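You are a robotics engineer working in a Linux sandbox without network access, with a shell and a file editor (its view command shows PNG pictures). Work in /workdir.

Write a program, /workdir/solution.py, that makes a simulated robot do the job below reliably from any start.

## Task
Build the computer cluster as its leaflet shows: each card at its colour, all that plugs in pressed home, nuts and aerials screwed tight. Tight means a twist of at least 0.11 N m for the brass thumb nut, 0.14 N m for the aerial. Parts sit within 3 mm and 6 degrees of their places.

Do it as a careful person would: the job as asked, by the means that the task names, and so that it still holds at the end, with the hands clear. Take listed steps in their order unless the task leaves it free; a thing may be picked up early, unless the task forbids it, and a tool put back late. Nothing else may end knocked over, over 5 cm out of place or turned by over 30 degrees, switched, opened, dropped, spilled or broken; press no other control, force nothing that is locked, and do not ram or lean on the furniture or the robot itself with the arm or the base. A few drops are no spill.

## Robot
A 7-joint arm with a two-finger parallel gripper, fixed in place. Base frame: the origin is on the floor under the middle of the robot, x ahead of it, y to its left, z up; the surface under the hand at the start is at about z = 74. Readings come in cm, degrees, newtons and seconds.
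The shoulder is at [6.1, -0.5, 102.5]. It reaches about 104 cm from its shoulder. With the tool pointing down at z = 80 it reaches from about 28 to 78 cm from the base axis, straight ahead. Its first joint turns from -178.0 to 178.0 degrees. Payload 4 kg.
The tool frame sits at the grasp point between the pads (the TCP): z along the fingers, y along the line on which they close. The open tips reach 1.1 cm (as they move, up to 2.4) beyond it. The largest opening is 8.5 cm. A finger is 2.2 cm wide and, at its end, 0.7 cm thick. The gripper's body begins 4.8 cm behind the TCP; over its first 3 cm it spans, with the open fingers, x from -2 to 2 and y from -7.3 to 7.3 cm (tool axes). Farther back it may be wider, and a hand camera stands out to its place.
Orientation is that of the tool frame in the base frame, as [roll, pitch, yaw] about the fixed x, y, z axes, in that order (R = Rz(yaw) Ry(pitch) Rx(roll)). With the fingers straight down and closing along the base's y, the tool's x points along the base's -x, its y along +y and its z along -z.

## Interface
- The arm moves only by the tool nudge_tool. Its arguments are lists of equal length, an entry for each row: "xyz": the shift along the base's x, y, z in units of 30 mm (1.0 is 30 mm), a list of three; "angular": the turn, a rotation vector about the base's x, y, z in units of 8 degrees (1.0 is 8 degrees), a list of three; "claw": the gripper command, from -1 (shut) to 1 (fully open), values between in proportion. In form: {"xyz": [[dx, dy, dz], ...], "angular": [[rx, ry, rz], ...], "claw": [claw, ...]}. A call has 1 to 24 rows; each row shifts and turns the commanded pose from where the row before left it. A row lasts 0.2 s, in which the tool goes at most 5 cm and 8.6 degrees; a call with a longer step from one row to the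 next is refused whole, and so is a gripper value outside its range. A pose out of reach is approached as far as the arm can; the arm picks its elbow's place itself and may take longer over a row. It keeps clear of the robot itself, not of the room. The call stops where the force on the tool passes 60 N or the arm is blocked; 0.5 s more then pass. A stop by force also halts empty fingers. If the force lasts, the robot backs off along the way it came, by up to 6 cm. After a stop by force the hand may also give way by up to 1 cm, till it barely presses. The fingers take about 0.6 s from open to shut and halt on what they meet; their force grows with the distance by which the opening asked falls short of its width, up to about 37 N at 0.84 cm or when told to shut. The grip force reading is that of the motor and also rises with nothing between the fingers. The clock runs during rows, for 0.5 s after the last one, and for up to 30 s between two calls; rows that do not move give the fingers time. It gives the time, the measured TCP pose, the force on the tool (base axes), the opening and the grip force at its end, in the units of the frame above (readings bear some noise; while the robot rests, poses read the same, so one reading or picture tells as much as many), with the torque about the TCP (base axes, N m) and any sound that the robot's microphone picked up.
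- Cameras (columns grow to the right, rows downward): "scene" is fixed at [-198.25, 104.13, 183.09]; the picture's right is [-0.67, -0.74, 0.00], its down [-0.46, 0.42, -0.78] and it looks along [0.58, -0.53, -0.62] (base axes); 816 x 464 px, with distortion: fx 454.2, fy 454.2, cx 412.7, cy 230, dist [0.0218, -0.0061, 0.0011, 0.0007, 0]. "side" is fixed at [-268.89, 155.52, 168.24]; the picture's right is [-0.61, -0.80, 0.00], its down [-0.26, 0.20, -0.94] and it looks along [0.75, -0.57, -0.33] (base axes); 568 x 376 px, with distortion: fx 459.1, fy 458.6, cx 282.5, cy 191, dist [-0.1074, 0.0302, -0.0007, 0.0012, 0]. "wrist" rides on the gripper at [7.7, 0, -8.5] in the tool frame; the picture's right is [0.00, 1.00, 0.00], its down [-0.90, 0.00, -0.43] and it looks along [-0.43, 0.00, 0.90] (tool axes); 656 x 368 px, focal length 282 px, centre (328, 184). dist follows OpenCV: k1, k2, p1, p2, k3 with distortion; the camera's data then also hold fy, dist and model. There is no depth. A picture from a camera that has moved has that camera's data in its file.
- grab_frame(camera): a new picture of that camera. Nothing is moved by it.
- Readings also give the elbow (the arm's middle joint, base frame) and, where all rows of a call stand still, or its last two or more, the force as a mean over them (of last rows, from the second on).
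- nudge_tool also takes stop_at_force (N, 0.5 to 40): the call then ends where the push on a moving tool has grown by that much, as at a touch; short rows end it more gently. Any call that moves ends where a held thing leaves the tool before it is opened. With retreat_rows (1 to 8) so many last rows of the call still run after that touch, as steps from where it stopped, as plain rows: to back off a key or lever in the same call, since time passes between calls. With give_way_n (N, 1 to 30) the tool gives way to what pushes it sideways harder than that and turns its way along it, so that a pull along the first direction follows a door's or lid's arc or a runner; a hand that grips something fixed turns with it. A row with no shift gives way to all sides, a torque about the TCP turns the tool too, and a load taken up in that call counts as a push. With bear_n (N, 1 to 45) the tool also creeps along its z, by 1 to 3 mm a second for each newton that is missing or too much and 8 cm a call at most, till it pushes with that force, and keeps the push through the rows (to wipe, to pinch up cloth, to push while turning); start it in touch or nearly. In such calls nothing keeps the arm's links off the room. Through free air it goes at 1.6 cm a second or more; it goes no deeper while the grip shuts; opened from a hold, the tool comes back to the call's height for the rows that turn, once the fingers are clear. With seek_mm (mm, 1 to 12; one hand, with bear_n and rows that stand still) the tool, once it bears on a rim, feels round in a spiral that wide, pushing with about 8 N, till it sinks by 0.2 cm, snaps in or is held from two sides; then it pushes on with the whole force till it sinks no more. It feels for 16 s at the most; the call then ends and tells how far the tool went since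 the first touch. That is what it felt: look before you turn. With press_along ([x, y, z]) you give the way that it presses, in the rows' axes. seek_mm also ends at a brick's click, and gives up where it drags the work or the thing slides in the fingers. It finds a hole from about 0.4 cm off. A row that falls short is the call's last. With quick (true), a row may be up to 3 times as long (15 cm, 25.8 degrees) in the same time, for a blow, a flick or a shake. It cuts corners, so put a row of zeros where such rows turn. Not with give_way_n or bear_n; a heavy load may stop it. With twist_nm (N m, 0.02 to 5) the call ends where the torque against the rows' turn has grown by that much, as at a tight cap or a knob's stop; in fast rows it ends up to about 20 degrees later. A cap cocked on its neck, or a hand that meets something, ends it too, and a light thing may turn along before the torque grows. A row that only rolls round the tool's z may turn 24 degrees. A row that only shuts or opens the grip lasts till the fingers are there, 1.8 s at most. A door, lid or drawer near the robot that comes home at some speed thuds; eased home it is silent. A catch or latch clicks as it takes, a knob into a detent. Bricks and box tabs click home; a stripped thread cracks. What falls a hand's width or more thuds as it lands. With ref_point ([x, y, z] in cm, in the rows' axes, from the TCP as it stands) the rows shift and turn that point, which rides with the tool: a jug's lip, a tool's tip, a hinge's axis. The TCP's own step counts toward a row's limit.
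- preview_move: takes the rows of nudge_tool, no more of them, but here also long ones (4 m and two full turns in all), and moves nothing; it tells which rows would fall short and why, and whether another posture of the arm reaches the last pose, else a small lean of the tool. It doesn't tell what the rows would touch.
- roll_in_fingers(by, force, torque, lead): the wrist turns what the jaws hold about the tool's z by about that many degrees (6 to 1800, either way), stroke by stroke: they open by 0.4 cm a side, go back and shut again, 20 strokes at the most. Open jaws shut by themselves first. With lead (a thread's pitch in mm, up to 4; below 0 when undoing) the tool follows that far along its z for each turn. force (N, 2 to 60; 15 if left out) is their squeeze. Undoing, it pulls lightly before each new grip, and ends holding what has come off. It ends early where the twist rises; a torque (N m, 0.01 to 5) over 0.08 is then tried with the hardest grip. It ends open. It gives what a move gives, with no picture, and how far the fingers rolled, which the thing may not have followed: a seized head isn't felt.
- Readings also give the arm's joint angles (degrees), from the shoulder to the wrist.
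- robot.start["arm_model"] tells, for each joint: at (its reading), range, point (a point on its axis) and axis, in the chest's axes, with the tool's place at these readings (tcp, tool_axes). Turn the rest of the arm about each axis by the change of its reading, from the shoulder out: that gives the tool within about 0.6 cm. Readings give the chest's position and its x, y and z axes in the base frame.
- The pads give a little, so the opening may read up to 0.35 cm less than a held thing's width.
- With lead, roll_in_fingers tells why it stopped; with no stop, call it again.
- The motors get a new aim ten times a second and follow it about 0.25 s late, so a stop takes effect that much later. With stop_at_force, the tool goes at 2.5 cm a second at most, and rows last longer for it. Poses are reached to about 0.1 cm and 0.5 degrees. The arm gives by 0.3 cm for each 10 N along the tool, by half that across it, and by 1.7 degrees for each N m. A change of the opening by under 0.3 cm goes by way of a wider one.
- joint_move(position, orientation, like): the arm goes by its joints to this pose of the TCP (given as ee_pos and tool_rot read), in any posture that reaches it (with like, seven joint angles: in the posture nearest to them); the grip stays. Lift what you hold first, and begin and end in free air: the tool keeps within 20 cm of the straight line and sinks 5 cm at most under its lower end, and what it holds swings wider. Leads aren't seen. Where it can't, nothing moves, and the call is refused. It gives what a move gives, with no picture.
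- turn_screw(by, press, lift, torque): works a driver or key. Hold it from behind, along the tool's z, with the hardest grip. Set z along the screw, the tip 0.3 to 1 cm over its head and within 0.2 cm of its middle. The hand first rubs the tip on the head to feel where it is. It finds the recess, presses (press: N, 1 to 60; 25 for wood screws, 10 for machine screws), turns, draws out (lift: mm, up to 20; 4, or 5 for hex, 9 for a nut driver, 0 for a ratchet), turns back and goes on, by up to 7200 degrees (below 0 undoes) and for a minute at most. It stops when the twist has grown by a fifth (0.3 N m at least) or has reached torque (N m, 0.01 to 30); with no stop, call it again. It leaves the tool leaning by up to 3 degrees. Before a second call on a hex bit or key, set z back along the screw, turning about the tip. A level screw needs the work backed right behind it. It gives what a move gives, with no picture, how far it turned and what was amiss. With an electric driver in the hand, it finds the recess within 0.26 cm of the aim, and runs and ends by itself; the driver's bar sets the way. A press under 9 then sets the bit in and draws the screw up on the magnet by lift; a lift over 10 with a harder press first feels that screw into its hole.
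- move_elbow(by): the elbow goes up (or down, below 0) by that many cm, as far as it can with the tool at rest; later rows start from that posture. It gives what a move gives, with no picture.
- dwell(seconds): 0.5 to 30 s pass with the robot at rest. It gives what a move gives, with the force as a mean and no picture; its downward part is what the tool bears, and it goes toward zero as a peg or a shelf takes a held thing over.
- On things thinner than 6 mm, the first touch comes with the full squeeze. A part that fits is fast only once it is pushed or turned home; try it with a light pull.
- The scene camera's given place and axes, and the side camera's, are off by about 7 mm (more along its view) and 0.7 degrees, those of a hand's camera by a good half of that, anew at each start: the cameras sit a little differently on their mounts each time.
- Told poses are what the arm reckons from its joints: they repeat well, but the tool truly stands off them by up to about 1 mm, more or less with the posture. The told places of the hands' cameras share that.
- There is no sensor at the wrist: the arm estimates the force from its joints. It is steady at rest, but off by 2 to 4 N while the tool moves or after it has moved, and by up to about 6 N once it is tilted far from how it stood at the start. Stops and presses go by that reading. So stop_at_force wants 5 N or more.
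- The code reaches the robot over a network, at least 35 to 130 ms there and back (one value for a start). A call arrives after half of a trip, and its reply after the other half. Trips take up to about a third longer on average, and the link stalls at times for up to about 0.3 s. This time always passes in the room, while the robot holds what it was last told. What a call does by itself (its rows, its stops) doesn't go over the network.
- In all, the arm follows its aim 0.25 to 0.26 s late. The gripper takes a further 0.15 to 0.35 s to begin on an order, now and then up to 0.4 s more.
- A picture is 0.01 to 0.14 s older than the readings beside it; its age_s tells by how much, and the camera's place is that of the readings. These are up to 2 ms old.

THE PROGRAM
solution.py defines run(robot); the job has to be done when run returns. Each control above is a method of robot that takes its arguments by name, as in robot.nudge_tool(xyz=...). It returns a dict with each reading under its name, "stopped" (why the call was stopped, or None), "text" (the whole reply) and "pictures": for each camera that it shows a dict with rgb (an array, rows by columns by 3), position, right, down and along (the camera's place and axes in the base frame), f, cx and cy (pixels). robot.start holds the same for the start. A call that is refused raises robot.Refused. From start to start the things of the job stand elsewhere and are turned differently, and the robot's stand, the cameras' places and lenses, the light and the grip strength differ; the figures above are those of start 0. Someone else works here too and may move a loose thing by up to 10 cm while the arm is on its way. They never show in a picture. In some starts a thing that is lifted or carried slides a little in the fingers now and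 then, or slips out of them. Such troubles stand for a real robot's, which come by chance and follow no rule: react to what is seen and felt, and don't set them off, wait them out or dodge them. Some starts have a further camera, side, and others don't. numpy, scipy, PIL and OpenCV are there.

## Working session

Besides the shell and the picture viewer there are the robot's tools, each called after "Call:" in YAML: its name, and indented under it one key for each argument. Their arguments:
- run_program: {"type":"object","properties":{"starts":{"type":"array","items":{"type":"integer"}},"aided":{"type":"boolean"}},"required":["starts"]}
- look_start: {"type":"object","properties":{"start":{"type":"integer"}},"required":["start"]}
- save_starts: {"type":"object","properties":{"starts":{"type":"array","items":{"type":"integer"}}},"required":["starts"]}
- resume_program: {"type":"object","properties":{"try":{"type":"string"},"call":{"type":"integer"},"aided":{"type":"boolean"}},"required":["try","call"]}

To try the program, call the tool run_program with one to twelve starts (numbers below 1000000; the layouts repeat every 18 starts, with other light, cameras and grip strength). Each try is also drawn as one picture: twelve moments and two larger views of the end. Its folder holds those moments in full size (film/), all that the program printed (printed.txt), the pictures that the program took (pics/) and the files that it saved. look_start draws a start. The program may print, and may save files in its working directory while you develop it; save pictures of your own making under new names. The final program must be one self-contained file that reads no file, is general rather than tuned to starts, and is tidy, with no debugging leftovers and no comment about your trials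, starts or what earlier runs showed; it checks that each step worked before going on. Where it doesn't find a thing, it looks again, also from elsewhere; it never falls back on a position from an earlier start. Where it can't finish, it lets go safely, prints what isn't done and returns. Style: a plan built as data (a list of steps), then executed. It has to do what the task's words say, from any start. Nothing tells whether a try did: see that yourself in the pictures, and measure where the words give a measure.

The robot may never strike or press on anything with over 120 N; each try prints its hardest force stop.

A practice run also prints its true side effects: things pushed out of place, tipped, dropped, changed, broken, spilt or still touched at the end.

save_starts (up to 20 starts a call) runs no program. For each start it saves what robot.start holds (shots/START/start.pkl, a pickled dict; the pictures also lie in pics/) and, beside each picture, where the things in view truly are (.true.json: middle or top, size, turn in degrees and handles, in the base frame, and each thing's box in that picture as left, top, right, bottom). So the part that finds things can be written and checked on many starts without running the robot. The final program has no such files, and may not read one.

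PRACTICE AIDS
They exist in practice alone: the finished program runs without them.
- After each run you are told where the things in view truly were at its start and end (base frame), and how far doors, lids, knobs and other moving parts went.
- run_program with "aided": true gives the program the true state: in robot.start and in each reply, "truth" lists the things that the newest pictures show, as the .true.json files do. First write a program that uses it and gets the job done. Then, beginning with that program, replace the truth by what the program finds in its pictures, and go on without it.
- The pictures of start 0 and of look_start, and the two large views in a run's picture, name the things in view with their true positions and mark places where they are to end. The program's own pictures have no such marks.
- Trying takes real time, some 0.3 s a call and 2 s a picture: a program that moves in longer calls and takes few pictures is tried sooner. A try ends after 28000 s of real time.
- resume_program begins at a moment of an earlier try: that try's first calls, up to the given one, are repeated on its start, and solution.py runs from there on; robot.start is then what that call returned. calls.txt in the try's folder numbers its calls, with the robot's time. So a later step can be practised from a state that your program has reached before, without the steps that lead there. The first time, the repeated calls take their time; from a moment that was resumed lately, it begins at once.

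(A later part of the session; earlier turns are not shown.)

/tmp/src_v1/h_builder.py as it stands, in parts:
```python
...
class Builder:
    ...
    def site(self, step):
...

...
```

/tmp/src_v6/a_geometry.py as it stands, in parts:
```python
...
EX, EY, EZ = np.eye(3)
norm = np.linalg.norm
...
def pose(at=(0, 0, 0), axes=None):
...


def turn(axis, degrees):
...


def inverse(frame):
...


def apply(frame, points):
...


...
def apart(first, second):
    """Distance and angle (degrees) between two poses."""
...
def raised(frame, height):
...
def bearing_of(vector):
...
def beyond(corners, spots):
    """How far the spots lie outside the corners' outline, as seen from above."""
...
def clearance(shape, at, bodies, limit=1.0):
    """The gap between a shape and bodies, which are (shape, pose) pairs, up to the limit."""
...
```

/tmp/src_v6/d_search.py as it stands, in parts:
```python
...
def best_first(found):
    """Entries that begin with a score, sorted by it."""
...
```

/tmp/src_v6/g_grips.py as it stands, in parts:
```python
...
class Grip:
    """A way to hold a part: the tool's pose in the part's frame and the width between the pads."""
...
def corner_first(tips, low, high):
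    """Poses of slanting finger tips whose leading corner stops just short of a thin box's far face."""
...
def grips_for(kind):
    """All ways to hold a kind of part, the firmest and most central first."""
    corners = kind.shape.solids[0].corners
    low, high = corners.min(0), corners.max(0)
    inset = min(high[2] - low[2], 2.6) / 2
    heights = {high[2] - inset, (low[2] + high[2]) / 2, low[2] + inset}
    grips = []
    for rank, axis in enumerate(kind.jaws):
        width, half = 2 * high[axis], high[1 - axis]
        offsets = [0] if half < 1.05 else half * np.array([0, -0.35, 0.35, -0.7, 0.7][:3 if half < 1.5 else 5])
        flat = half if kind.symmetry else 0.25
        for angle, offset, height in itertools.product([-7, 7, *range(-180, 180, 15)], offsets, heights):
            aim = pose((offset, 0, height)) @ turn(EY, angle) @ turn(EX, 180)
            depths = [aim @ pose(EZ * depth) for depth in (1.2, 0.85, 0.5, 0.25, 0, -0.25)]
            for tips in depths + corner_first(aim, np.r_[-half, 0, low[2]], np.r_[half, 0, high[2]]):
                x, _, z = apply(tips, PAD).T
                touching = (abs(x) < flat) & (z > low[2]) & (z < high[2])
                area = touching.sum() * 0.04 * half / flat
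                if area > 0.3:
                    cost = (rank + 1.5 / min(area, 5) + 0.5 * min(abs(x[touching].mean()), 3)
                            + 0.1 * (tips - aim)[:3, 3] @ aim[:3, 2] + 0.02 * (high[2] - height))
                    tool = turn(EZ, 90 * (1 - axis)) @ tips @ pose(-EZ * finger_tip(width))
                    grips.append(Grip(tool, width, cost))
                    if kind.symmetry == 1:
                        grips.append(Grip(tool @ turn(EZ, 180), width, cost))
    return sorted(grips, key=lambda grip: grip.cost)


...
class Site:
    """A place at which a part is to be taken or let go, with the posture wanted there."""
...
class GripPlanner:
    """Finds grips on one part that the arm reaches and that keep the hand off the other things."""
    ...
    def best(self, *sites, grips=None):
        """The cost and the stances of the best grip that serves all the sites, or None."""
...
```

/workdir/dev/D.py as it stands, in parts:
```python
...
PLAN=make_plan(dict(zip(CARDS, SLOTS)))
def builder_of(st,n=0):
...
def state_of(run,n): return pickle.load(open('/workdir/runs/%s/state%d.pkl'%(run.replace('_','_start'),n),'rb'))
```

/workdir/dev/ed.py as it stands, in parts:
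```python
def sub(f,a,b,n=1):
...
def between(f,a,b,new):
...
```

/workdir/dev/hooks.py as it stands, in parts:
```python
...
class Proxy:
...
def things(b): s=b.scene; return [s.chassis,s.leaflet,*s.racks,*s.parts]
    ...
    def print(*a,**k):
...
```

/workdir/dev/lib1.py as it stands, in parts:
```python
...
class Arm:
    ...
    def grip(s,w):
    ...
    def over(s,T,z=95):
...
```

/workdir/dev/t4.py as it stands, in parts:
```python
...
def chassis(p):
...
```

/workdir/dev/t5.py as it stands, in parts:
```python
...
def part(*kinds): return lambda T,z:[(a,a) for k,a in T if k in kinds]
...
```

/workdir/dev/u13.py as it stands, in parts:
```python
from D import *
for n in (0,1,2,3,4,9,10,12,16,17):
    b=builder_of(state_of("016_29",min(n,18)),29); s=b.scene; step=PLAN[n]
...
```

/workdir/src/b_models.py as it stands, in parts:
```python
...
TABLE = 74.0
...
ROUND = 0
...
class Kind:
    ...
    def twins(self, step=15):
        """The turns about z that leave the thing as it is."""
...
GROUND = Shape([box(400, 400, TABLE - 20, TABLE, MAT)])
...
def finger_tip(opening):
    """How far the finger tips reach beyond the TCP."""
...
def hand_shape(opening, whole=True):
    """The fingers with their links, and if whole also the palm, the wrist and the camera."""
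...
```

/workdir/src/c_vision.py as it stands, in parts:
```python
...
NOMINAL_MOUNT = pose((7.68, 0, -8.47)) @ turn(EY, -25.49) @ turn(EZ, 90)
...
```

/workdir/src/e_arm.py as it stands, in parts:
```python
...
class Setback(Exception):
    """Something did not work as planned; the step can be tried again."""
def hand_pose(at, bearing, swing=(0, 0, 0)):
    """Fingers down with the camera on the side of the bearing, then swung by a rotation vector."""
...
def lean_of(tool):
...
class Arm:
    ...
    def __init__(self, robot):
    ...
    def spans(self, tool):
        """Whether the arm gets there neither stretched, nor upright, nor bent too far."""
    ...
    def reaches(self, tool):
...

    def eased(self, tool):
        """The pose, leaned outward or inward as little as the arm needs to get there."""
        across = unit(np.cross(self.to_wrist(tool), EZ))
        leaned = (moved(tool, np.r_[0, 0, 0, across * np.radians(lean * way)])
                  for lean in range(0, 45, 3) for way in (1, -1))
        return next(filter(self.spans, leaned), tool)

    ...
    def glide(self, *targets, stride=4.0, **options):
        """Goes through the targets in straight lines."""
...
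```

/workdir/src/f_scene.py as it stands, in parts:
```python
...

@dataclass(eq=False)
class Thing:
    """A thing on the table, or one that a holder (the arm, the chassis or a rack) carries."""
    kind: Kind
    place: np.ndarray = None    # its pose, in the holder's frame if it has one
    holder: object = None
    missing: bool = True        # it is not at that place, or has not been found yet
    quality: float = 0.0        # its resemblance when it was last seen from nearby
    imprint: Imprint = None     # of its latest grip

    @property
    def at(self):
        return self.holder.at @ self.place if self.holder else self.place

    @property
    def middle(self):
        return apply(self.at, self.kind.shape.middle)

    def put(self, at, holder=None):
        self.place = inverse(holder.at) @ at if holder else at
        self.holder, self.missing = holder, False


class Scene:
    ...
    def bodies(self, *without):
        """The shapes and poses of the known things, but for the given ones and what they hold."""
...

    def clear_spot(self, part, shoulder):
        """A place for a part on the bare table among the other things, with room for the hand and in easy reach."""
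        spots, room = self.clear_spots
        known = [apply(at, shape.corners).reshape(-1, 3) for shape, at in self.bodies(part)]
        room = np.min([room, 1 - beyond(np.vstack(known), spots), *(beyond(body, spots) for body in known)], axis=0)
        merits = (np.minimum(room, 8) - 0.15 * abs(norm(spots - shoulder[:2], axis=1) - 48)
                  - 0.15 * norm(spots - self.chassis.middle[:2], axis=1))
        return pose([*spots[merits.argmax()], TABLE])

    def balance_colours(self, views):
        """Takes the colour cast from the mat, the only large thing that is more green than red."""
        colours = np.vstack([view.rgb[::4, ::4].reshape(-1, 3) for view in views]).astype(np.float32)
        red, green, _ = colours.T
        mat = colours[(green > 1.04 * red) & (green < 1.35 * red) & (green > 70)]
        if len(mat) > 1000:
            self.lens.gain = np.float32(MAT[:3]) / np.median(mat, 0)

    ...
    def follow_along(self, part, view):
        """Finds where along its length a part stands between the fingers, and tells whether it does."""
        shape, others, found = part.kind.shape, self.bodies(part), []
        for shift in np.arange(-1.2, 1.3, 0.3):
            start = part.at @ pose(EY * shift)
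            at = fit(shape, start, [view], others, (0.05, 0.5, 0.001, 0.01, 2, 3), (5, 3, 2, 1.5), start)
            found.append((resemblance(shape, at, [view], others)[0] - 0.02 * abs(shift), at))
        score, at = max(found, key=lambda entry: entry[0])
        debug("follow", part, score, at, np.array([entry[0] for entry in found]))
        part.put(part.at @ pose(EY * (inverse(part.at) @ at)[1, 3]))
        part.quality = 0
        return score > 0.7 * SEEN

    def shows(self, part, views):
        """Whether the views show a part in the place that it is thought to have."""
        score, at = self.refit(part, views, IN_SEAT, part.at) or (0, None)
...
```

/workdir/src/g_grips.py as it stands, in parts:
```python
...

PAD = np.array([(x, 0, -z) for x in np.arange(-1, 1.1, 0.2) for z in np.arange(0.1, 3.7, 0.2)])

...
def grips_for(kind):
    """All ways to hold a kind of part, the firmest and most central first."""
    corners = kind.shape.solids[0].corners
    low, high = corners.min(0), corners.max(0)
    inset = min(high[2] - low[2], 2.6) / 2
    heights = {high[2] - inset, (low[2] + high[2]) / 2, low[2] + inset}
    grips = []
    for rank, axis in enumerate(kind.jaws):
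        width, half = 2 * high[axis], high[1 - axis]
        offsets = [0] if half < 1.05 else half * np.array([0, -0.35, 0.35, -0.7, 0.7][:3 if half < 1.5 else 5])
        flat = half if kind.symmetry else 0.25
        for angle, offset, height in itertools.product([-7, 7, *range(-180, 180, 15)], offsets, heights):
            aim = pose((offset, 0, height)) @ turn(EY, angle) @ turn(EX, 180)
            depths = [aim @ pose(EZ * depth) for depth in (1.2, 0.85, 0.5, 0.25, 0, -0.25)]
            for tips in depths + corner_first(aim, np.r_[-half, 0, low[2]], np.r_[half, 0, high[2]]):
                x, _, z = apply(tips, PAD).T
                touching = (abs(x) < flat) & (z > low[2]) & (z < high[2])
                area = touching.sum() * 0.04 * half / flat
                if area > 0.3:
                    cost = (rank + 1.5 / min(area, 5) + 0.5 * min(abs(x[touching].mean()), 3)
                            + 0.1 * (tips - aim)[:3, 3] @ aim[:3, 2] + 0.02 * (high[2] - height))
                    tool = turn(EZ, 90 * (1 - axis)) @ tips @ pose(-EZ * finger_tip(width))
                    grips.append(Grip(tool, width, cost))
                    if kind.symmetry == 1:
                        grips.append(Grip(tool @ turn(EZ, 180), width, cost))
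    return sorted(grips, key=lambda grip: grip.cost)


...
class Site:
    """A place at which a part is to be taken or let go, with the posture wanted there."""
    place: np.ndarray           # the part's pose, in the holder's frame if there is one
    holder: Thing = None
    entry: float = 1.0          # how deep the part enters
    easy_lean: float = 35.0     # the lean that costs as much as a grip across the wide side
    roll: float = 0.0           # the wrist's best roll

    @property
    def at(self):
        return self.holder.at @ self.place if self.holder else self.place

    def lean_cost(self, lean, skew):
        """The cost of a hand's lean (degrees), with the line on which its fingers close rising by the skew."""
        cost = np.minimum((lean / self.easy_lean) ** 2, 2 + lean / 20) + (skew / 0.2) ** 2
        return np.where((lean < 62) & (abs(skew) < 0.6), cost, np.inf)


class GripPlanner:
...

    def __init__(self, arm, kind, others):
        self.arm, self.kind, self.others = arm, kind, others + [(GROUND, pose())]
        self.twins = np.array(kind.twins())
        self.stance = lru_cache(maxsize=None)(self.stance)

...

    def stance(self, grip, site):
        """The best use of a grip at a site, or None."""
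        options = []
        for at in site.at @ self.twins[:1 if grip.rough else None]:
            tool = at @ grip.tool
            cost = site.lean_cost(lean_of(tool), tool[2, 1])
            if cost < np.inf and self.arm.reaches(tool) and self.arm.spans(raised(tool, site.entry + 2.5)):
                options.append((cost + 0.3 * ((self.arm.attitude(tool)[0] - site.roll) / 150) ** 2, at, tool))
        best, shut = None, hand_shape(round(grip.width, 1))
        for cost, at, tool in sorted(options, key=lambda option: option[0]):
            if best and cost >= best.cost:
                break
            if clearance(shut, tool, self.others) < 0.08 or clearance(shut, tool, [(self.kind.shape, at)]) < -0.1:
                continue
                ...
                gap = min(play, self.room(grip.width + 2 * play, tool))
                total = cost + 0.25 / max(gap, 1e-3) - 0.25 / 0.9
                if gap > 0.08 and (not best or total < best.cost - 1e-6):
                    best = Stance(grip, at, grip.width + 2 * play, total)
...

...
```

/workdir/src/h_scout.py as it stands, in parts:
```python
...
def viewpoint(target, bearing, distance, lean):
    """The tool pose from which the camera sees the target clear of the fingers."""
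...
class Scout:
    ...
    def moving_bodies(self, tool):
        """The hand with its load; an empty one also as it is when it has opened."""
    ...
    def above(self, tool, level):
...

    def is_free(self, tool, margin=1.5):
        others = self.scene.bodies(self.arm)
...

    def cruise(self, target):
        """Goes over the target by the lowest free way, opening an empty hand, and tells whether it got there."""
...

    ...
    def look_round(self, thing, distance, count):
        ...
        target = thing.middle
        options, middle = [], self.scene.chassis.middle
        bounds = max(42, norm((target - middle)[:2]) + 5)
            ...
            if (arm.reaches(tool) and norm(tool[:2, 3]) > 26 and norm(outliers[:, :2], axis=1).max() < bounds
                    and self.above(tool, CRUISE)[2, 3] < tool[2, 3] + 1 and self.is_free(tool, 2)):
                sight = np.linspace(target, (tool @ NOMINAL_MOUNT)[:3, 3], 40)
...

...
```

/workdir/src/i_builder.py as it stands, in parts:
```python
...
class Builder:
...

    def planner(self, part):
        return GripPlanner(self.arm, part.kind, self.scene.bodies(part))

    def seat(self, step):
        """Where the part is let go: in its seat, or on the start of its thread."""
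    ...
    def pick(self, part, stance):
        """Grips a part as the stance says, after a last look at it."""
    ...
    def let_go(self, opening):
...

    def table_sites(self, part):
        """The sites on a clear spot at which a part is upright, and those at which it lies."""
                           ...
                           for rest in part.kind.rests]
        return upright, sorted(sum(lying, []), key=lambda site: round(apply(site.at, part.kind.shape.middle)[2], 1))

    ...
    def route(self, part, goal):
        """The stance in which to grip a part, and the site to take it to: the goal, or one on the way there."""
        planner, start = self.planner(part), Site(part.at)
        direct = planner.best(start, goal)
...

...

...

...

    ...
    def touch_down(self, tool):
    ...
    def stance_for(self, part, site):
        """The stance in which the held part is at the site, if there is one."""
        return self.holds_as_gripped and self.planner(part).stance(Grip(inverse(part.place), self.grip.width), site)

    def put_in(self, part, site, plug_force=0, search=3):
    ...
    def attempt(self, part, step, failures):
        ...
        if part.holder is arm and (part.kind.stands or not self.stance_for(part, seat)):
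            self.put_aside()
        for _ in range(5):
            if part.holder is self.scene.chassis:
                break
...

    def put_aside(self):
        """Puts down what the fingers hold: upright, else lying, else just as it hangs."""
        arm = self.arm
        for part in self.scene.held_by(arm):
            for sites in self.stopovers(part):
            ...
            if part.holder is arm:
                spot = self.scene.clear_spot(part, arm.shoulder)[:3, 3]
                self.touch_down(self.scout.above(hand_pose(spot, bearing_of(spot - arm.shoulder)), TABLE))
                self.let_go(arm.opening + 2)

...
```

View /workdir/v/a.png

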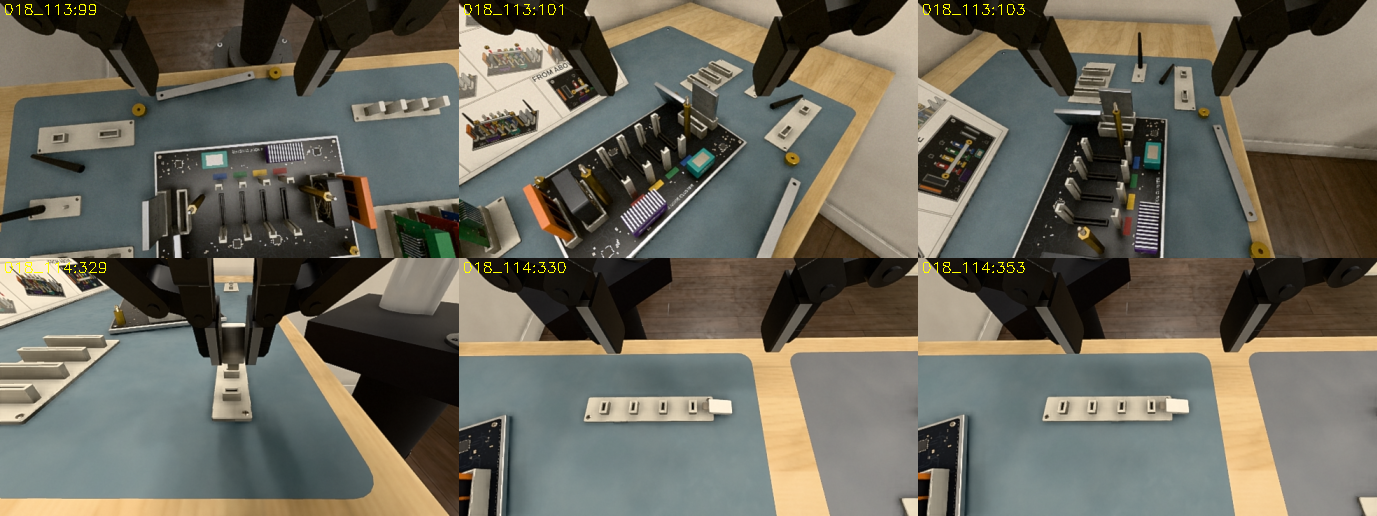

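```bash
cd /workdir/dev; cat > e16.py <<'E'
from ed import *
# grips
between('g','PAD = np.array','@dataclass(eq=False)\nclass Grip:','')
between('g','    inset = min(high[2]','                if area > 0.3:','''    length = high[2] - low[2]
    inset = length / 2 if length < 2 else min(length / 4, 1.3)
    heights = {round(height, 3) for height in (high[2] - inset, high[2] - length / 2, low[2] + inset)}
    grips = []
    for rank, axis in enumerate(kind.jaws):
        width, half = 2 * high[axis], high[1 - axis]
        offsets = [0] if half < 1.05 else half * np.array([0, -0.35, 0.35, -0.7, 0.7][:3 if half < 1.5 else 5])
        flat = half if kind.symmetry else 0.25
        x, z = np.mgrid[0.05 - flat:flat:0.1, 0.05 + low[2]:high[2]:0.1]
        face = np.dstack([x, 0 * x, z])
        for angle, offset, height in itertools.product([-7, 7, *range(-180, 180, 15)], offsets, heights):
            aim = pose((offset, 0, height)) @ turn(EY, angle) @ turn(EX, 180)
            depths = [aim @ pose(EZ * depth) for depth in (1.2, 0.85, 0.5, 0.25, 0, -0.25)]
            for tips in depths + corner_first(aim, np.r_[-half, 0, low[2]], np.r_[half, 0, high[2]]):
                on_pad = apply(inverse(tips), face)
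                touching = (abs(on_pad[..., 0]) < 1.1) & (on_pad[..., 2] < 0) & (on_pad[..., 2] > -3.7)
                if kind.symmetry == ROUND:
                    touching &= touching.all(0)
                area = touching.sum() * 0.01 * half / flat
''')
sub('g','''    roll: float = 0.0           # the wrist's best roll
''','''    roll: float = 0.0           # the wrist's best roll
    misses: tuple = ()          # tool poses that have not worked there
''')
sub('g','''    def lean_cost(self''','''    def rules_out(self, tool):
        return sum(np.less(apart(tool, miss), (3, 20)).all() for miss in self.misses) > 1

    def lean_cost(self''')
sub('g','''    def __init__(self, arm, kind, others):
        self.arm, self.kind, self.others = arm, kind, others + [(GROUND, pose())]
        self.twins = np.array(kind.twins())
''','''    def __init__(self, arm, scene, part, margin=0.08):
        self.arm, self.kind, self.others = arm, part.kind, scene.bodies(part) + [(GROUND, pose())]
        self.centre, self.margin = scene.chassis.middle, margin
        self.twins = np.array(part.kind.twins())
''')
sub('g','''    def stance(self, grip, site):''','''    def reaches(self, tool, rise):
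        return (self.arm.reaches(tool) and self.arm.spans(raised(tool, rise))
                and self.arm.keeps_off_walls(tool, self.centre, tool[:3, 3]))

    def ways_in(self, spot):
        """From how many of eight sides a leaning hand gets to a spot on the table."""
        def gets_in(tool):
            return self.reaches(tool, 3.5) and clearance(hand_shape(7), tool, self.others[:-1]) > 0.5

        return sum(any(gets_in(hand_pose([*spot, TABLE + 2.3], bearing) @ turn(EY, 50) @ turn(EZ, roll))
                       for roll in (0, 180)) for bearing in range(0, 360, 45))

    def stance(self, grip, site):''')
sub('g','if cost < np.inf and self.arm.reaches(tool) and self.arm.spans(raised(tool, site.entry + 2.5)):','if cost < np.inf and self.reaches(tool, site.entry + 2.5) and not site.rules_out(tool):')
sub('g','''            if clearance(shut, tool, self.others) < 0.08 or clearance(shut, tool, [(self.kind.shape, at)]) < -0.1:''','''            if (clearance(shut, tool, self.others) < self.margin
                    or clearance(shut, tool, [(self.kind.shape, at)]) < self.margin - 0.18):''')
sub('g','if gap > 0.08 and (not best','if gap > self.margin and (not best')
sub('g','0.25 / max(gap, 1e-3)','0.25 / max(gap + 0.08 - self.margin, 1e-3)')
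# arm
sub('e','''    def eased(self, tool):''','''    def keeps_off_walls(self, tool, centre, target):
        """Whether the hand stays near the shoulder, near the centre of the work, or about as far out as its target."""
        points = apply(tool, [(0, 0, 0), NOMINAL_MOUNT[:3, 3], -EZ * self.hand_length])
        from_shoulder, from_centre = (norm((points - origin)[:, :2], axis=1) for origin in (self.shoulder, centre))
        return ((from_shoulder < 42) | (from_centre < max(46, norm((target - centre)[:2]) + 5))).all()

    def eased(self, tool):''')
between('h','        options, middle = [], self','                    and self.above(tool','''        options, centre = [], self.scene.chassis.middle
        for bearing, lean, more in itertools.product(range(0, 360, 20), (-15, 0, 15, 30), (0, 5)):
            tool = viewpoint(target, bearing, distance + more, lean)
            if (arm.reaches(tool) and norm(tool[:2, 3]) > 26 and arm.keeps_off_walls(tool, centre, target)
''')
# scene
sub('f','''    imprint: Imprint = None     # of its latest grip
''','''    imprint: Imprint = None     # of its latest grip
    misses: tuple = ()          # tool poses in which it could not be gripped
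''')
between('f','    def clear_spot(self','    def balance_colours','''    def roomy_spots(self, part, shoulder, count=12):
        """Spots for a part on the bare table among the other things, each with its merit by room and reach."""
        spots, room = self.clear_spots
        known = [apply(at, shape.corners).reshape(-1, 3) for shape, at in self.bodies(part)]
        room = np.min([room, 3 - beyond(np.vstack(known), spots), *(beyond(body, spots) for body in known)], axis=0)
        merits = (np.minimum(room, 8) + np.minimum(room, 4.5) - 0.1 * abs(norm(spots - shoulder[:2], axis=1) - 50)
                  - 0.1 * norm(spots - self.chassis.middle[:2], axis=1))
        for _ in range(count):
            yield merits.max(), spots[merits.argmax()]
            merits[norm(spots - spots[merits.argmax()], axis=1) < 6] = -np.inf

''')
# builder
sub('i','''    def planner(self, part):
        return GripPlanner(self.arm, part.kind, self.scene.bodies(part))
''','''    def planner(self, part, **options):
        return GripPlanner(self.arm, self.scene, part, **options)
''')
between('i','    def table_sites(self','        return upright, sorted','''    def clear_spot(self, part):
        """A place on the table at which a part can be left and taken up again in many ways."""
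        planner = self.planner(part)
        _, spot = best_first((merit + 0.8 * planner.ways_in(spot), spot)
                             for merit, spot in self.scene.roomy_spots(part, self.arm.shoulder))[0]
        return np.r_[spot, TABLE]

    def table_sites(self, part):
        """The sites on a clear spot at which a part is upright, and those at which it lies."""
        spot, others = pose(self.clear_spot(part)), self.scene.bodies(part)
        upright, *lying = [[Site(at) for at in (spot @ turn(EZ, yaw) @ rest for yaw in range(0, 360, 45))
                            if clearance(part.kind.shape, at, others) > 0.5] for rest in part.kind.rests]
''')
sub('i','planner, start = self.planner(part), Site(part.at)','planner, start = self.planner(part), Site(part.at, misses=part.misses)')
sub('i','''            part.quality = 0
            raise Setback("no grip was found for it")
        part.put(chosen[1].at, part.holder)
        self.pick(part, chosen[1])
''','''            part.quality, part.misses = 0, ()
            raise Setback("no grip was found for it")
        part.put(chosen[1].at, part.holder)
        part.misses += (chosen[1].tool,)
        self.pick(part, chosen[1])
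        part.misses = part.misses[:-1]
''')
sub('i','''        return self.holds_as_gripped and self.planner(part).stance(Grip(inverse(part.place), self.grip.width), site)
''','''        grip = Grip(inverse(part.place), self.grip.width)
        return self.holds_as_gripped and self.planner(part, margin=0).stance(grip, site)
''')
sub('i','''        for _ in range(5):
            if part.holder is self.scene.chassis:''','''        for moves in range(6):
            if part.holder is self.scene.chassis:''')
sub('i','''            else:
                self.put_aside()
        else:''','''            else:
                self.put_aside(tumble=self.grip.rough and moves % 2)
        else:''')
sub('i','''    def put_aside(self):
        """Puts down what the fingers hold: upright, else lying, else just as it hangs."""
        arm = self.arm
''','''    def put_aside(self, tumble=False):
        """Puts down what the fingers hold: upright, else lying, else just as it hangs or tilted to fall over."""
        arm, scout = self.arm, self.scout
''')
between('i','                spot = self.scene.clear_spot(part, arm.shoulder)','                self.let_go(arm.opening + 2)','''                spot, tilt = self.clear_spot(part), turn(EX, 40 * tumble)
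                tools = [scout.above(arm.eased(hand_pose(spot, bearing_of(spot - arm.shoulder) + roll) @ tilt), TABLE)
                         for roll in (0, 45, -45, 90, -90, 135)]
                self.touch_down(max(tools, key=lambda tool: (arm.reaches(tool), scout.room(tool, 3))))
                arm.glide(raised(arm.at, 0.7 * tumble))
''')
between('h','    def is_free(self','    def cruise','''    def room(self, tool, limit):
        """The gap, up to the limit, between the hand with its load and the other things."""
        others = self.scene.bodies(self.arm)
        return min(clearance(shape, at, others, limit) for shape, at in self.moving_bodies(tool))

    def is_free(self, tool, margin=1.5):
        return self.room(tool, margin) >= margin

''')
E
cp -r ../src /tmp/src_v7; grep -q "keeps_off_walls" ../src/e_arm.py || python e16.py
cat > u31.py <<'E'
from D import *
# nominal plans on logged states, compared with the log
import re
for r in sys.argv[1:]:
    out=''
    for n in range(19):
        try: b=builder_of(state_of(r,n),int(r[4:]))
        except FileNotFoundError: continue
        s=b.scene; step=PLAN[n]; part=[p for p in s.parts if p.kind is step.kind and p.holder is not s.chassis][0]
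        c=b.planner(part).best(Site(part.at),b.seat(step))
        out+=' %d:'%n+('%.1f/%.1f/%.0f/%.0f'%(c[0],apply(c[1].grip.tool,EZ*finger_tip(c[1].grip.width))[2],lean_of(c[1].tool),lean_of(c[2].tool)) if c else 'NONE')
        if n in (2,13): t=time.time(); sp=b.clear_spot(part); out+='[%d %d w%d %.1fs]'%(*apply(inverse(s.chassis.at),sp)[:2],b.planner(part).ways_in(sp[:2]),time.time()-t)
    print(r,out)
E
time python u31.py 018_109 018_110 018_111 018_113 018_114 018_115 018_117
```

```text
018_109  0:1.8/1.9/0/0 1:2.6/1.9/0/0 2:1.7/4.5/15/15[11 -16 w4 0.3s] 3:3.1/4.4/0/0 4:0.7/5.7/7/7 5:1.8/5.7/7/7 6:1.8/7.2/2/0 7:3.0/7.7/3/0 8:2.5/7.7/3/0 9:2.4/7.7/3/0 10:1.8/0.1/0/0 11:0.7/0.3/0/0 12:0.7/0.3/0/0 13:0.8/1.4/0/0[11 -13 w3 0.4s] 14:1.0/1.4/0/0 15:0.9/1.4/0/0 16:0.9/1.4/0/0 17:0.4/4.0/0/0 18:0.4/4.0/0/0
018_110  0:7.8/1.3/45/45 1:3.0/1.7/15/15 2:0.9/4.9/7/7[7 -14 w4 0.3s] 3:NONE 4:0.7/5.7/7/7 5:1.7/6.3/7/7 6:1.8/7.2/3/0 7:3.1/7.7/8/7 8:2.4/7.7/3/0 9:2.4/7.7/3/0 10:2.4/0.4/0/0 11:0.7/0.3/0/0 12:0.7/0.3/0/0 13:0.8/1.4/0/0[-1 16 w2 0.4s] 14:1.0/1.4/0/0 15:0.9/1.4/0/0
018_111  0:1.8/1.9/0/0 1:1.8/1.9/0/0 2:0.6/5.2/0/0[-5 -15 w2 0.3s] 3:3.8/4.4/0/0 4:0.5/6.0/0/0 5:1.2/6.0/0/0 6:2.0/7.2/8/7 7:4.5/7.4/15/15 8:2.6/7.7/7/7 9:4.1/7.2/8/7 10:2.0/0.1/0/0 11:0.7/0.3/0/0 12:0.7/0.3/0/0 13:0.8/1.4/0/0[9 17 w2 0.3s] 14:0.9/1.4/0/0 15:1.0/1.4/0/0 16:0.9/1.4/2/0 17:0.4/4.0/0/0 18:0.4/4.0/0/0
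018_113  0:1.9/1.9/0/0 1:3.3/1.7/15/15 2:1.9/5.2/15/15[-12 -15 w4 0.3s] 3:NONE 4:1.2/5.7/7/7 5:4.4/6.0/15/15 6:1.8/7.2/2/0 7:2.9/7.7/3/0 8:2.4/7.7/3/0 9:2.4/7.7/3/0 10:1.7/0.1/0/0 11:0.7/0.3/0/0 12:0.7/0.3/0/0 13:0.8/1.6/0/0[7 -16 w4 0.3s] 14:1.0/1.4/0/0 15:1.0/1.4/0/0 16:0.9/1.4/0/0 17:0.6/4.0/7/7 18:NONE
018_114  0:1.9/1.9/0/0 1:1.8/1.9/0/0 2:0.6/5.2/1/0[-4 17 w3 0.3s] 3:3.4/4.4/0/0 4:0.5/6.0/0/0 5:1.2/6.0/0/0 6:1.8/7.2/3/0 7:2.9/7.7/3/0 8:2.5/7.7/3/0 9:2.5/7.7/3/0 10:1.7/0.1/0/0 11:0.7/0.3/0/0 12:0.7/0.3/0/0 13:0.8/1.4/0/0[-4 17 w2 0.3s] 14:1.1/1.4/1/0 15:1.1/1.4/0/0 16:0.9/1.4/0/0 17:0.4/4.0/0/0 18:0.4/4.0/0/0
018_115  0:1.8/1.9/0/0 1:1.9/1.9/0/0 2:0.8/5.5/7/7[7 17 w2 0.3s] 3:2.3/3.0/15/15 4:0.5/6.0/0/0 5:2.1/6.7/7/7 6:2.0/7.2/8/7 7:3.3/7.7/8/7 8:2.4/7.7/3/0 9:2.7/7.7/8/7 10:2.4/0.1/0/0 11:0.8/0.3/0/0 12:0.7/0.3/0/0 13:0.8/1.4/1/0[9 -14 w3 0.3s] 14:1.0/1.4/0/0 15:1.0/1.4/0/0 16:0.9/1.6/0/0 17:0.4/4.0/0/0 18:0.4/4.0/0/0
018_117  0:1.8/1.9/0/0 1:1.9/1.9/0/0 2:0.6/5.2/1/0[7 17 w4 0.2s] 3:4.3/4.6/15/15 4:0.5/6.0/0/0 5:1.2/6.0/0/0 6:1.8/7.2/3/0 7:3.1/7.7/3/0 8:2.4/7.7/3/0 9:1.2/6.8/3/0 10:1.8/0.1/0/0 11:0.7/0.3/0/0 12:NONE 13:0.8/1.6/1/0[7 17 w4 0.3s] 14:1.1/1.4/0/0 15:0.9/1.4/0/0 16:0.7/1.6/0/0 17:0.4/4.0/0/0 18:0.4/4.0/0/0
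real	1m29.040s
user	1m27.834s
sys	0m0.202s
```

```bash
cd /workdir/dev; sed -i 's|cost = (rank + 1.5 / min(area, 5)|cost = (rank + 2 / min(area, 5)|' ../src/g_grips.py; sed -i 's/for n in (0,1,2,3,4,9,10,12,16,17)/for n in map(int,sys.argv[1:])/' u13.py; (python u31.py 018_109 018_114 018_112 > /tmp/o1 2>&1; python u13.py 2 9 >> /tmp/o1 2>&1) & python u13.py 12 13 14 16 17; wait; cat /tmp/o1
```

```text
018_109  0:2.0/1.7/0/0 1:2.9/1.9/0/0 2:1.8/4.5/15/15[11 -16 w4 0.3s] 3:3.3/4.4/0/0 4:0.8/5.7/7/7 5:2.0/5.3/7/7 6:1.9/7.2/2/0 7:3.3/7.4/3/0 8:2.8/7.4/3/0 9:2.7/7.4/3/0 10:2.1/0.1/0/0 11:1.0/0.3/0/0 12:1.0/0.3/0/0 13:1.0/1.4/0/0[11 -13 w3 0.4s] 14:1.2/1.4/0/0 15:1.1/1.1/0/0 16:1.1/1.1/0/0 17:0.5/4.0/0/0 18:0.5/4.0/0/0
018_114  0:2.1/1.7/0/0 1:2.0/1.7/0/0 2:0.7/5.2/1/0[-4 17 w3 0.3s] 3:3.5/4.4/0/0 4:0.6/5.7/0/0 5:1.4/6.0/0/0 6:2.0/7.2/3/0 7:3.2/7.4/3/0 8:2.8/7.4/3/0 9:2.8/7.4/3/0 10:2.1/0.1/0/0 11:1.0/0.3/0/0 12:1.0/0.3/0/0 13:1.0/1.4/0/0[-4 17 w2 0.3s] 14:1.2/1.4/1/0 15:1.2/1.4/0/0 16:1.1/1.1/0/0 17:0.5/4.0/0/0 18:0.5/4.0/0/0
018_112  0:2.1/1.7/0/0 1:2.2/1.9/0/0 2:0.9/5.2/7/7[3 -16 w4 0.3s] 3:3.3/4.4/0/0 4:0.6/5.7/1/0 5:1.4/6.0/0/0 6:1.9/7.2/3/0 7:3.3/7.4/3/0 8:2.8/7.4/3/0 9:2.8/7.4/3/0 10:2.1/0.1/0/0 11:1.0/0.3/0/0 12:1.0/0.3/0/0 13:1.0/1.4/0/0[-29 -4 w2 0.4s] 14:1.2/1.4/0/0 15:1.2/1.4/0/0 16:1.1/1.1/0/0 17:0.5/4.0/0/0 18:0.5/4.0/0/0
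Traceback (most recent call last):
  File "/workdir/dev/u13.py", line 5, in <module>
    spot=s.clear_spot(part,b.arm.shoulder); goal=b.seat(step); print(k.name,len(grips_for(k)))
         ^^^^^^^^^^^^
AttributeError: 'Scene' object has no attribute 'clear_spot'. Did you mean: 'clear_spots'?Traceback (most recent call last):
  File "/workdir/dev/u13.py", line 5, in <module>
    spot=s.clear_spot(part,b.arm.shoulder); goal=b.seat(step); print(k.name,len(grips_for(k)))
         ^^^^^^^^^^^^
AttributeError: 'Scene' object has no attribute 'clear_spot'. Did you mean: 'clear_spots'?
```

```bash
cd /workdir; wc -l src/*.py; ls runs | tail -5; df -h . | tail -1; cat src/g_grips.py
```

```text
   200 src/a_geometry.py
   162 src/b_models.py
   320 src/c_vision.py
   267 src/d_search.py
   168 src/e_arm.py
   243 src/f_scene.py
   195 src/g_grips.py
   207 src/h_scout.py
   418 src/i_builder.py
  2180 total
018_start113
018_start114
018_start115
018_start116
018_start117
/dev/vda        252G  6.1G   76G   8% /

# ---------------------------------------------------------------- choosing grips

@dataclass(eq=False)
class Grip:
    """A way to hold a part: the tool's pose in the part's frame and the width between the pads."""
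    tool: np.ndarray
    width: float
    cost: float = 0.0
    rough: bool = False     # the pads do not lie flat on the part, so it may turn between them


@dataclass
class Stance:
    """A grip as used at one place: the part's pose there and how wide the fingers may open."""
    grip: Grip
    at: np.ndarray
    opening: float
    cost: float

    @property
    def tool(self):
        return self.at @ self.grip.tool


def centred(place, grip_tool):
    """A part's pose in the tool's frame, once the shutting pads have squared and centred it."""
    pads = place @ grip_tool @ pose(2 * EZ)
    return pose(-EY * pads[1, 3]) @ aligned(place, pads[:3, 1], EY, pads[:3, 3])


def corner_first(tips, low, high):
    """Poses of slanting finger tips whose leading corner stops just short of a thin box's far face."""
    poses = []
    for axis in (0, 2):
        way = tips[axis, 2]
        if high[axis] - low[axis] < 2 and 0.4 < abs(way) < 0.9:
            corner = tips[:3, 3].copy()
            corner[axis] = high[axis] - 0.11 if way > 0 else low[axis] + 0.11
            poses.append(pose(corner - 1.1 * tips[:3, 0] * np.sign(tips[axis, 0] * way), tips[:3, :3]))
    return poses


@lru_cache(maxsize=None)
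def grips_for(kind):
    """All ways to hold a kind of part, the firmest and most central first."""
    corners = kind.shape.solids[0].corners
    low, high = corners.min(0), corners.max(0)
    length = high[2] - low[2]
    inset = length / 2 if length < 2 else min(length / 4, 1.3)
    heights = {round(height, 3) for height in (high[2] - inset, high[2] - length / 2, low[2] + inset)}
    grips = []
    for rank, axis in enumerate(kind.jaws):
        width, half = 2 * high[axis], high[1 - axis]
        offsets = [0] if half < 1.05 else half * np.array([0, -0.35, 0.35, -0.7, 0.7][:3 if half < 1.5 else 5])
        flat = half if kind.symmetry else 0.25
        x, z = np.mgrid[0.05 - flat:flat:0.1, 0.05 + low[2]:high[2]:0.1]
        face = np.dstack([x, 0 * x, z])
        for angle, offset, height in itertools.product([-7, 7, *range(-180, 180, 15)], offsets, heights):
            aim = pose((offset, 0, height)) @ turn(EY, angle) @ turn(EX, 180)
            depths = [aim @ pose(EZ * depth) for depth in (1.2, 0.85, 0.5, 0.25, 0, -0.25)]
            for tips in depths + corner_first(aim, np.r_[-half, 0, low[2]], np.r_[half, 0, high[2]]):
                on_pad = apply(inverse(tips), face)
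                touching = (abs(on_pad[..., 0]) < 1.1) & (on_pad[..., 2] < 0) & (on_pad[..., 2] > -3.7)
                if kind.symmetry == ROUND:
                    touching &= touching.all(0)
                area = touching.sum() * 0.01 * half / flat
                if area > 0.3:
                    cost = (rank + 2 / min(area, 5) + 0.5 * min(abs(x[touching].mean()), 3)
                            + 0.1 * (tips - aim)[:3, 3] @ aim[:3, 2] + 0.02 * (high[2] - height))
                    tool = turn(EZ, 90 * (1 - axis)) @ tips @ pose(-EZ * finger_tip(width))
                    grips.append(Grip(tool, width, cost))
                    if kind.symmetry == 1:
                        grips.append(Grip(tool @ turn(EZ, 180), width, cost))
    return sorted(grips, key=lambda grip: grip.cost)


def rough_grips(shape, at, tries=12000):
    """Grips drawn by lot that serve to get a part out of an awkward pose."""
    points, normals, area = shape.skin(2500)
    points, normals, grips = apply(at, points), normals @ at[:3, :3].T, []
    for k in chance.integers(len(points), size=tries):
        face = at[:3, k % 3] if k % 2 else normals[k]
        across = unit(face * [1, 1, chance.uniform(0, 1)] + chance.normal(0, 0.12, 3))
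        side = unit(np.cross(across, chance.normal(-EZ, 0.6)))
        tips = pose(points[k], np.c_[side, across, np.cross(side, across)]) @ pose(EZ * chance.uniform(0, 0.8))
        tips = raised(tips, max(0, TABLE + chance.uniform(0.1, 0.4) + 1.1 * abs(side[2]) - tips[2, 3]))
        local = apply(inverse(tips), points)
        within = (abs(local[:, 0]) < 1.1) & (local[:, 2] < 0) & (local[:, 2] > -3.7)
        local, squareness = local[within], normals[within] @ across
        low, high = local[:, 1].min(initial=np.inf), local[:, 1].max(initial=-np.inf)
        pads = [local[(abs(local[:, 1] - end) < 0.4) & (way * squareness > 0.88)] for way, end in ((-1, low), (1, high))]
        touching = area * min(map(len, pads))
        if touching > 0.25 and 0.6 < high - low < WIDEST - 0.6:
            first, second = (pad.mean(0) for pad in pads)
            slant, lever = norm(unit(second - first)[::2]), apply(inverse(tips) @ at, shape.middle) - (first + second) / 2
            tool = inverse(at) @ tips @ pose((0, (low + high) / 2, -finger_tip(high - low)))
            if slant < 0.5:
                grips.append(Grip(tool, high - low, 1 / min(touching, 3) + 4 * slant + 0.2 * norm(lever), True))
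    return grips


@dataclass(eq=False)
class Site:
    """A place at which a part is to be taken or let go, with the posture wanted there."""
    place: np.ndarray           # the part's pose, in the holder's frame if there is one
    holder: Thing = None
    entry: float = 1.0          # how deep the part enters
    easy_lean: float = 35.0     # the lean that costs as much as a grip across the wide side
    roll: float = 0.0           # the wrist's best roll
    misses: tuple = ()          # tool poses that have not worked there

    @property
    def at(self):
        return self.holder.at @ self.place if self.holder else self.place

    def rules_out(self, tool):
        return sum(np.less(apart(tool, miss), (3, 20)).all() for miss in self.misses) > 1

    def lean_cost(self, lean, skew):
        """The cost of a hand's lean (degrees), with the line on which its fingers close rising by the skew."""
        cost = np.minimum((lean / self.easy_lean) ** 2, 2 + lean / 20) + (skew / 0.2) ** 2
        return np.where((lean < 62) & (abs(skew) < 0.6), cost, np.inf)


class GripPlanner:
    """Finds grips on one part that the arm reaches and that keep the hand off the other things."""

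    def __init__(self, arm, scene, part, margin=0.08):
        self.arm, self.kind, self.others = arm, part.kind, scene.bodies(part) + [(GROUND, pose())]
        self.centre, self.margin = scene.chassis.middle, margin
        self.twins = np.array(part.kind.twins())
        self.stance = lru_cache(maxsize=None)(self.stance)

    def room(self, opening, tool):
        hand = hand_shape(round(opening, 1))
        gap = clearance(hand, tool, self.others[:-1])
        for distance in (2.5, 5) if gap > 0 else ():
            gap = clearance(hand, withdrawn(tool, distance), self.others[:-1], gap)
        return gap

    def reaches(self, tool, rise):
        return (self.arm.reaches(tool) and self.arm.spans(raised(tool, rise))
                and self.arm.keeps_off_walls(tool, self.centre, tool[:3, 3]))

    def ways_in(self, spot):
        """From how many of eight sides a leaning hand gets to a spot on the table."""
        def gets_in(tool):
            return self.reaches(tool, 3.5) and clearance(hand_shape(7), tool, self.others[:-1]) > 0.5

        return sum(any(gets_in(hand_pose([*spot, TABLE + 2.3], bearing) @ turn(EY, 50) @ turn(EZ, roll))
                       for roll in (0, 180)) for bearing in range(0, 360, 45))

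    def stance(self, grip, site):
        """The best use of a grip at a site, or None."""
        options = []
        for at in site.at @ self.twins[:1 if grip.rough else None]:
            tool = at @ grip.tool
            cost = site.lean_cost(lean_of(tool), tool[2, 1])
            if cost < np.inf and self.reaches(tool, site.entry + 2.5) and not site.rules_out(tool):
                options.append((cost + 0.3 * ((self.arm.attitude(tool)[0] - site.roll) / 150) ** 2, at, tool))
        best, shut = None, hand_shape(round(grip.width, 1))
        for cost, at, tool in sorted(options, key=lambda option: option[0]):
            if best and cost >= best.cost:
                break
            if (clearance(shut, tool, self.others) < self.margin
                    or clearance(shut, tool, [(self.kind.shape, at)]) < self.margin - 0.18):
                continue
            for play in np.minimum((0.9, 0.6, 0.4, 0.25), (WIDEST - grip.width) / 2):
                gap = min(play, self.room(grip.width + 2 * play, tool))
                total = cost + 0.25 / max(gap + 0.08 - self.margin, 1e-3) - 0.25 / 0.9
                if gap > self.margin and (not best or total < best.cost - 1e-6):
                    best = Stance(grip, at, grip.width + 2 * play, total)
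                if gap == play:
                    break
        return best

    def best(self, *sites, grips=None):
        """The cost and the stances of the best grip that serves all the sites, or None."""
        grips = grips or grips_for(self.kind)
        tools = np.array([grip.tool @ pose(EZ * finger_tip(grip.width)) for grip in grips])
        floors = np.array([grip.cost for grip in grips])
        for site in sites:
            x, y, z, height = np.einsum("tk,gkj->jgt", (site.at @ self.twins)[:, 2], tools)
            costs = site.lean_cost(np.degrees(np.arccos(np.clip(-z, -1, 1))), y)
            floors += np.where(height - 1.1 * abs(x) > TABLE, costs, np.inf).min(1)
        limit, chosen = np.inf, None
        for tried, index in enumerate(np.argsort(floors)):
            if floors[index] >= limit or (chosen and tried > 60):
                break
            stances = list(itertools.takewhile(bool, (self.stance(grips[index], site) for site in sites)))
            cost = grips[index].cost + sum(stance.cost for stance in stances)
            if len(stances) == len(sites) and cost < limit:
                limit, chosen = cost, (cost, *stances)
        return chosen
```

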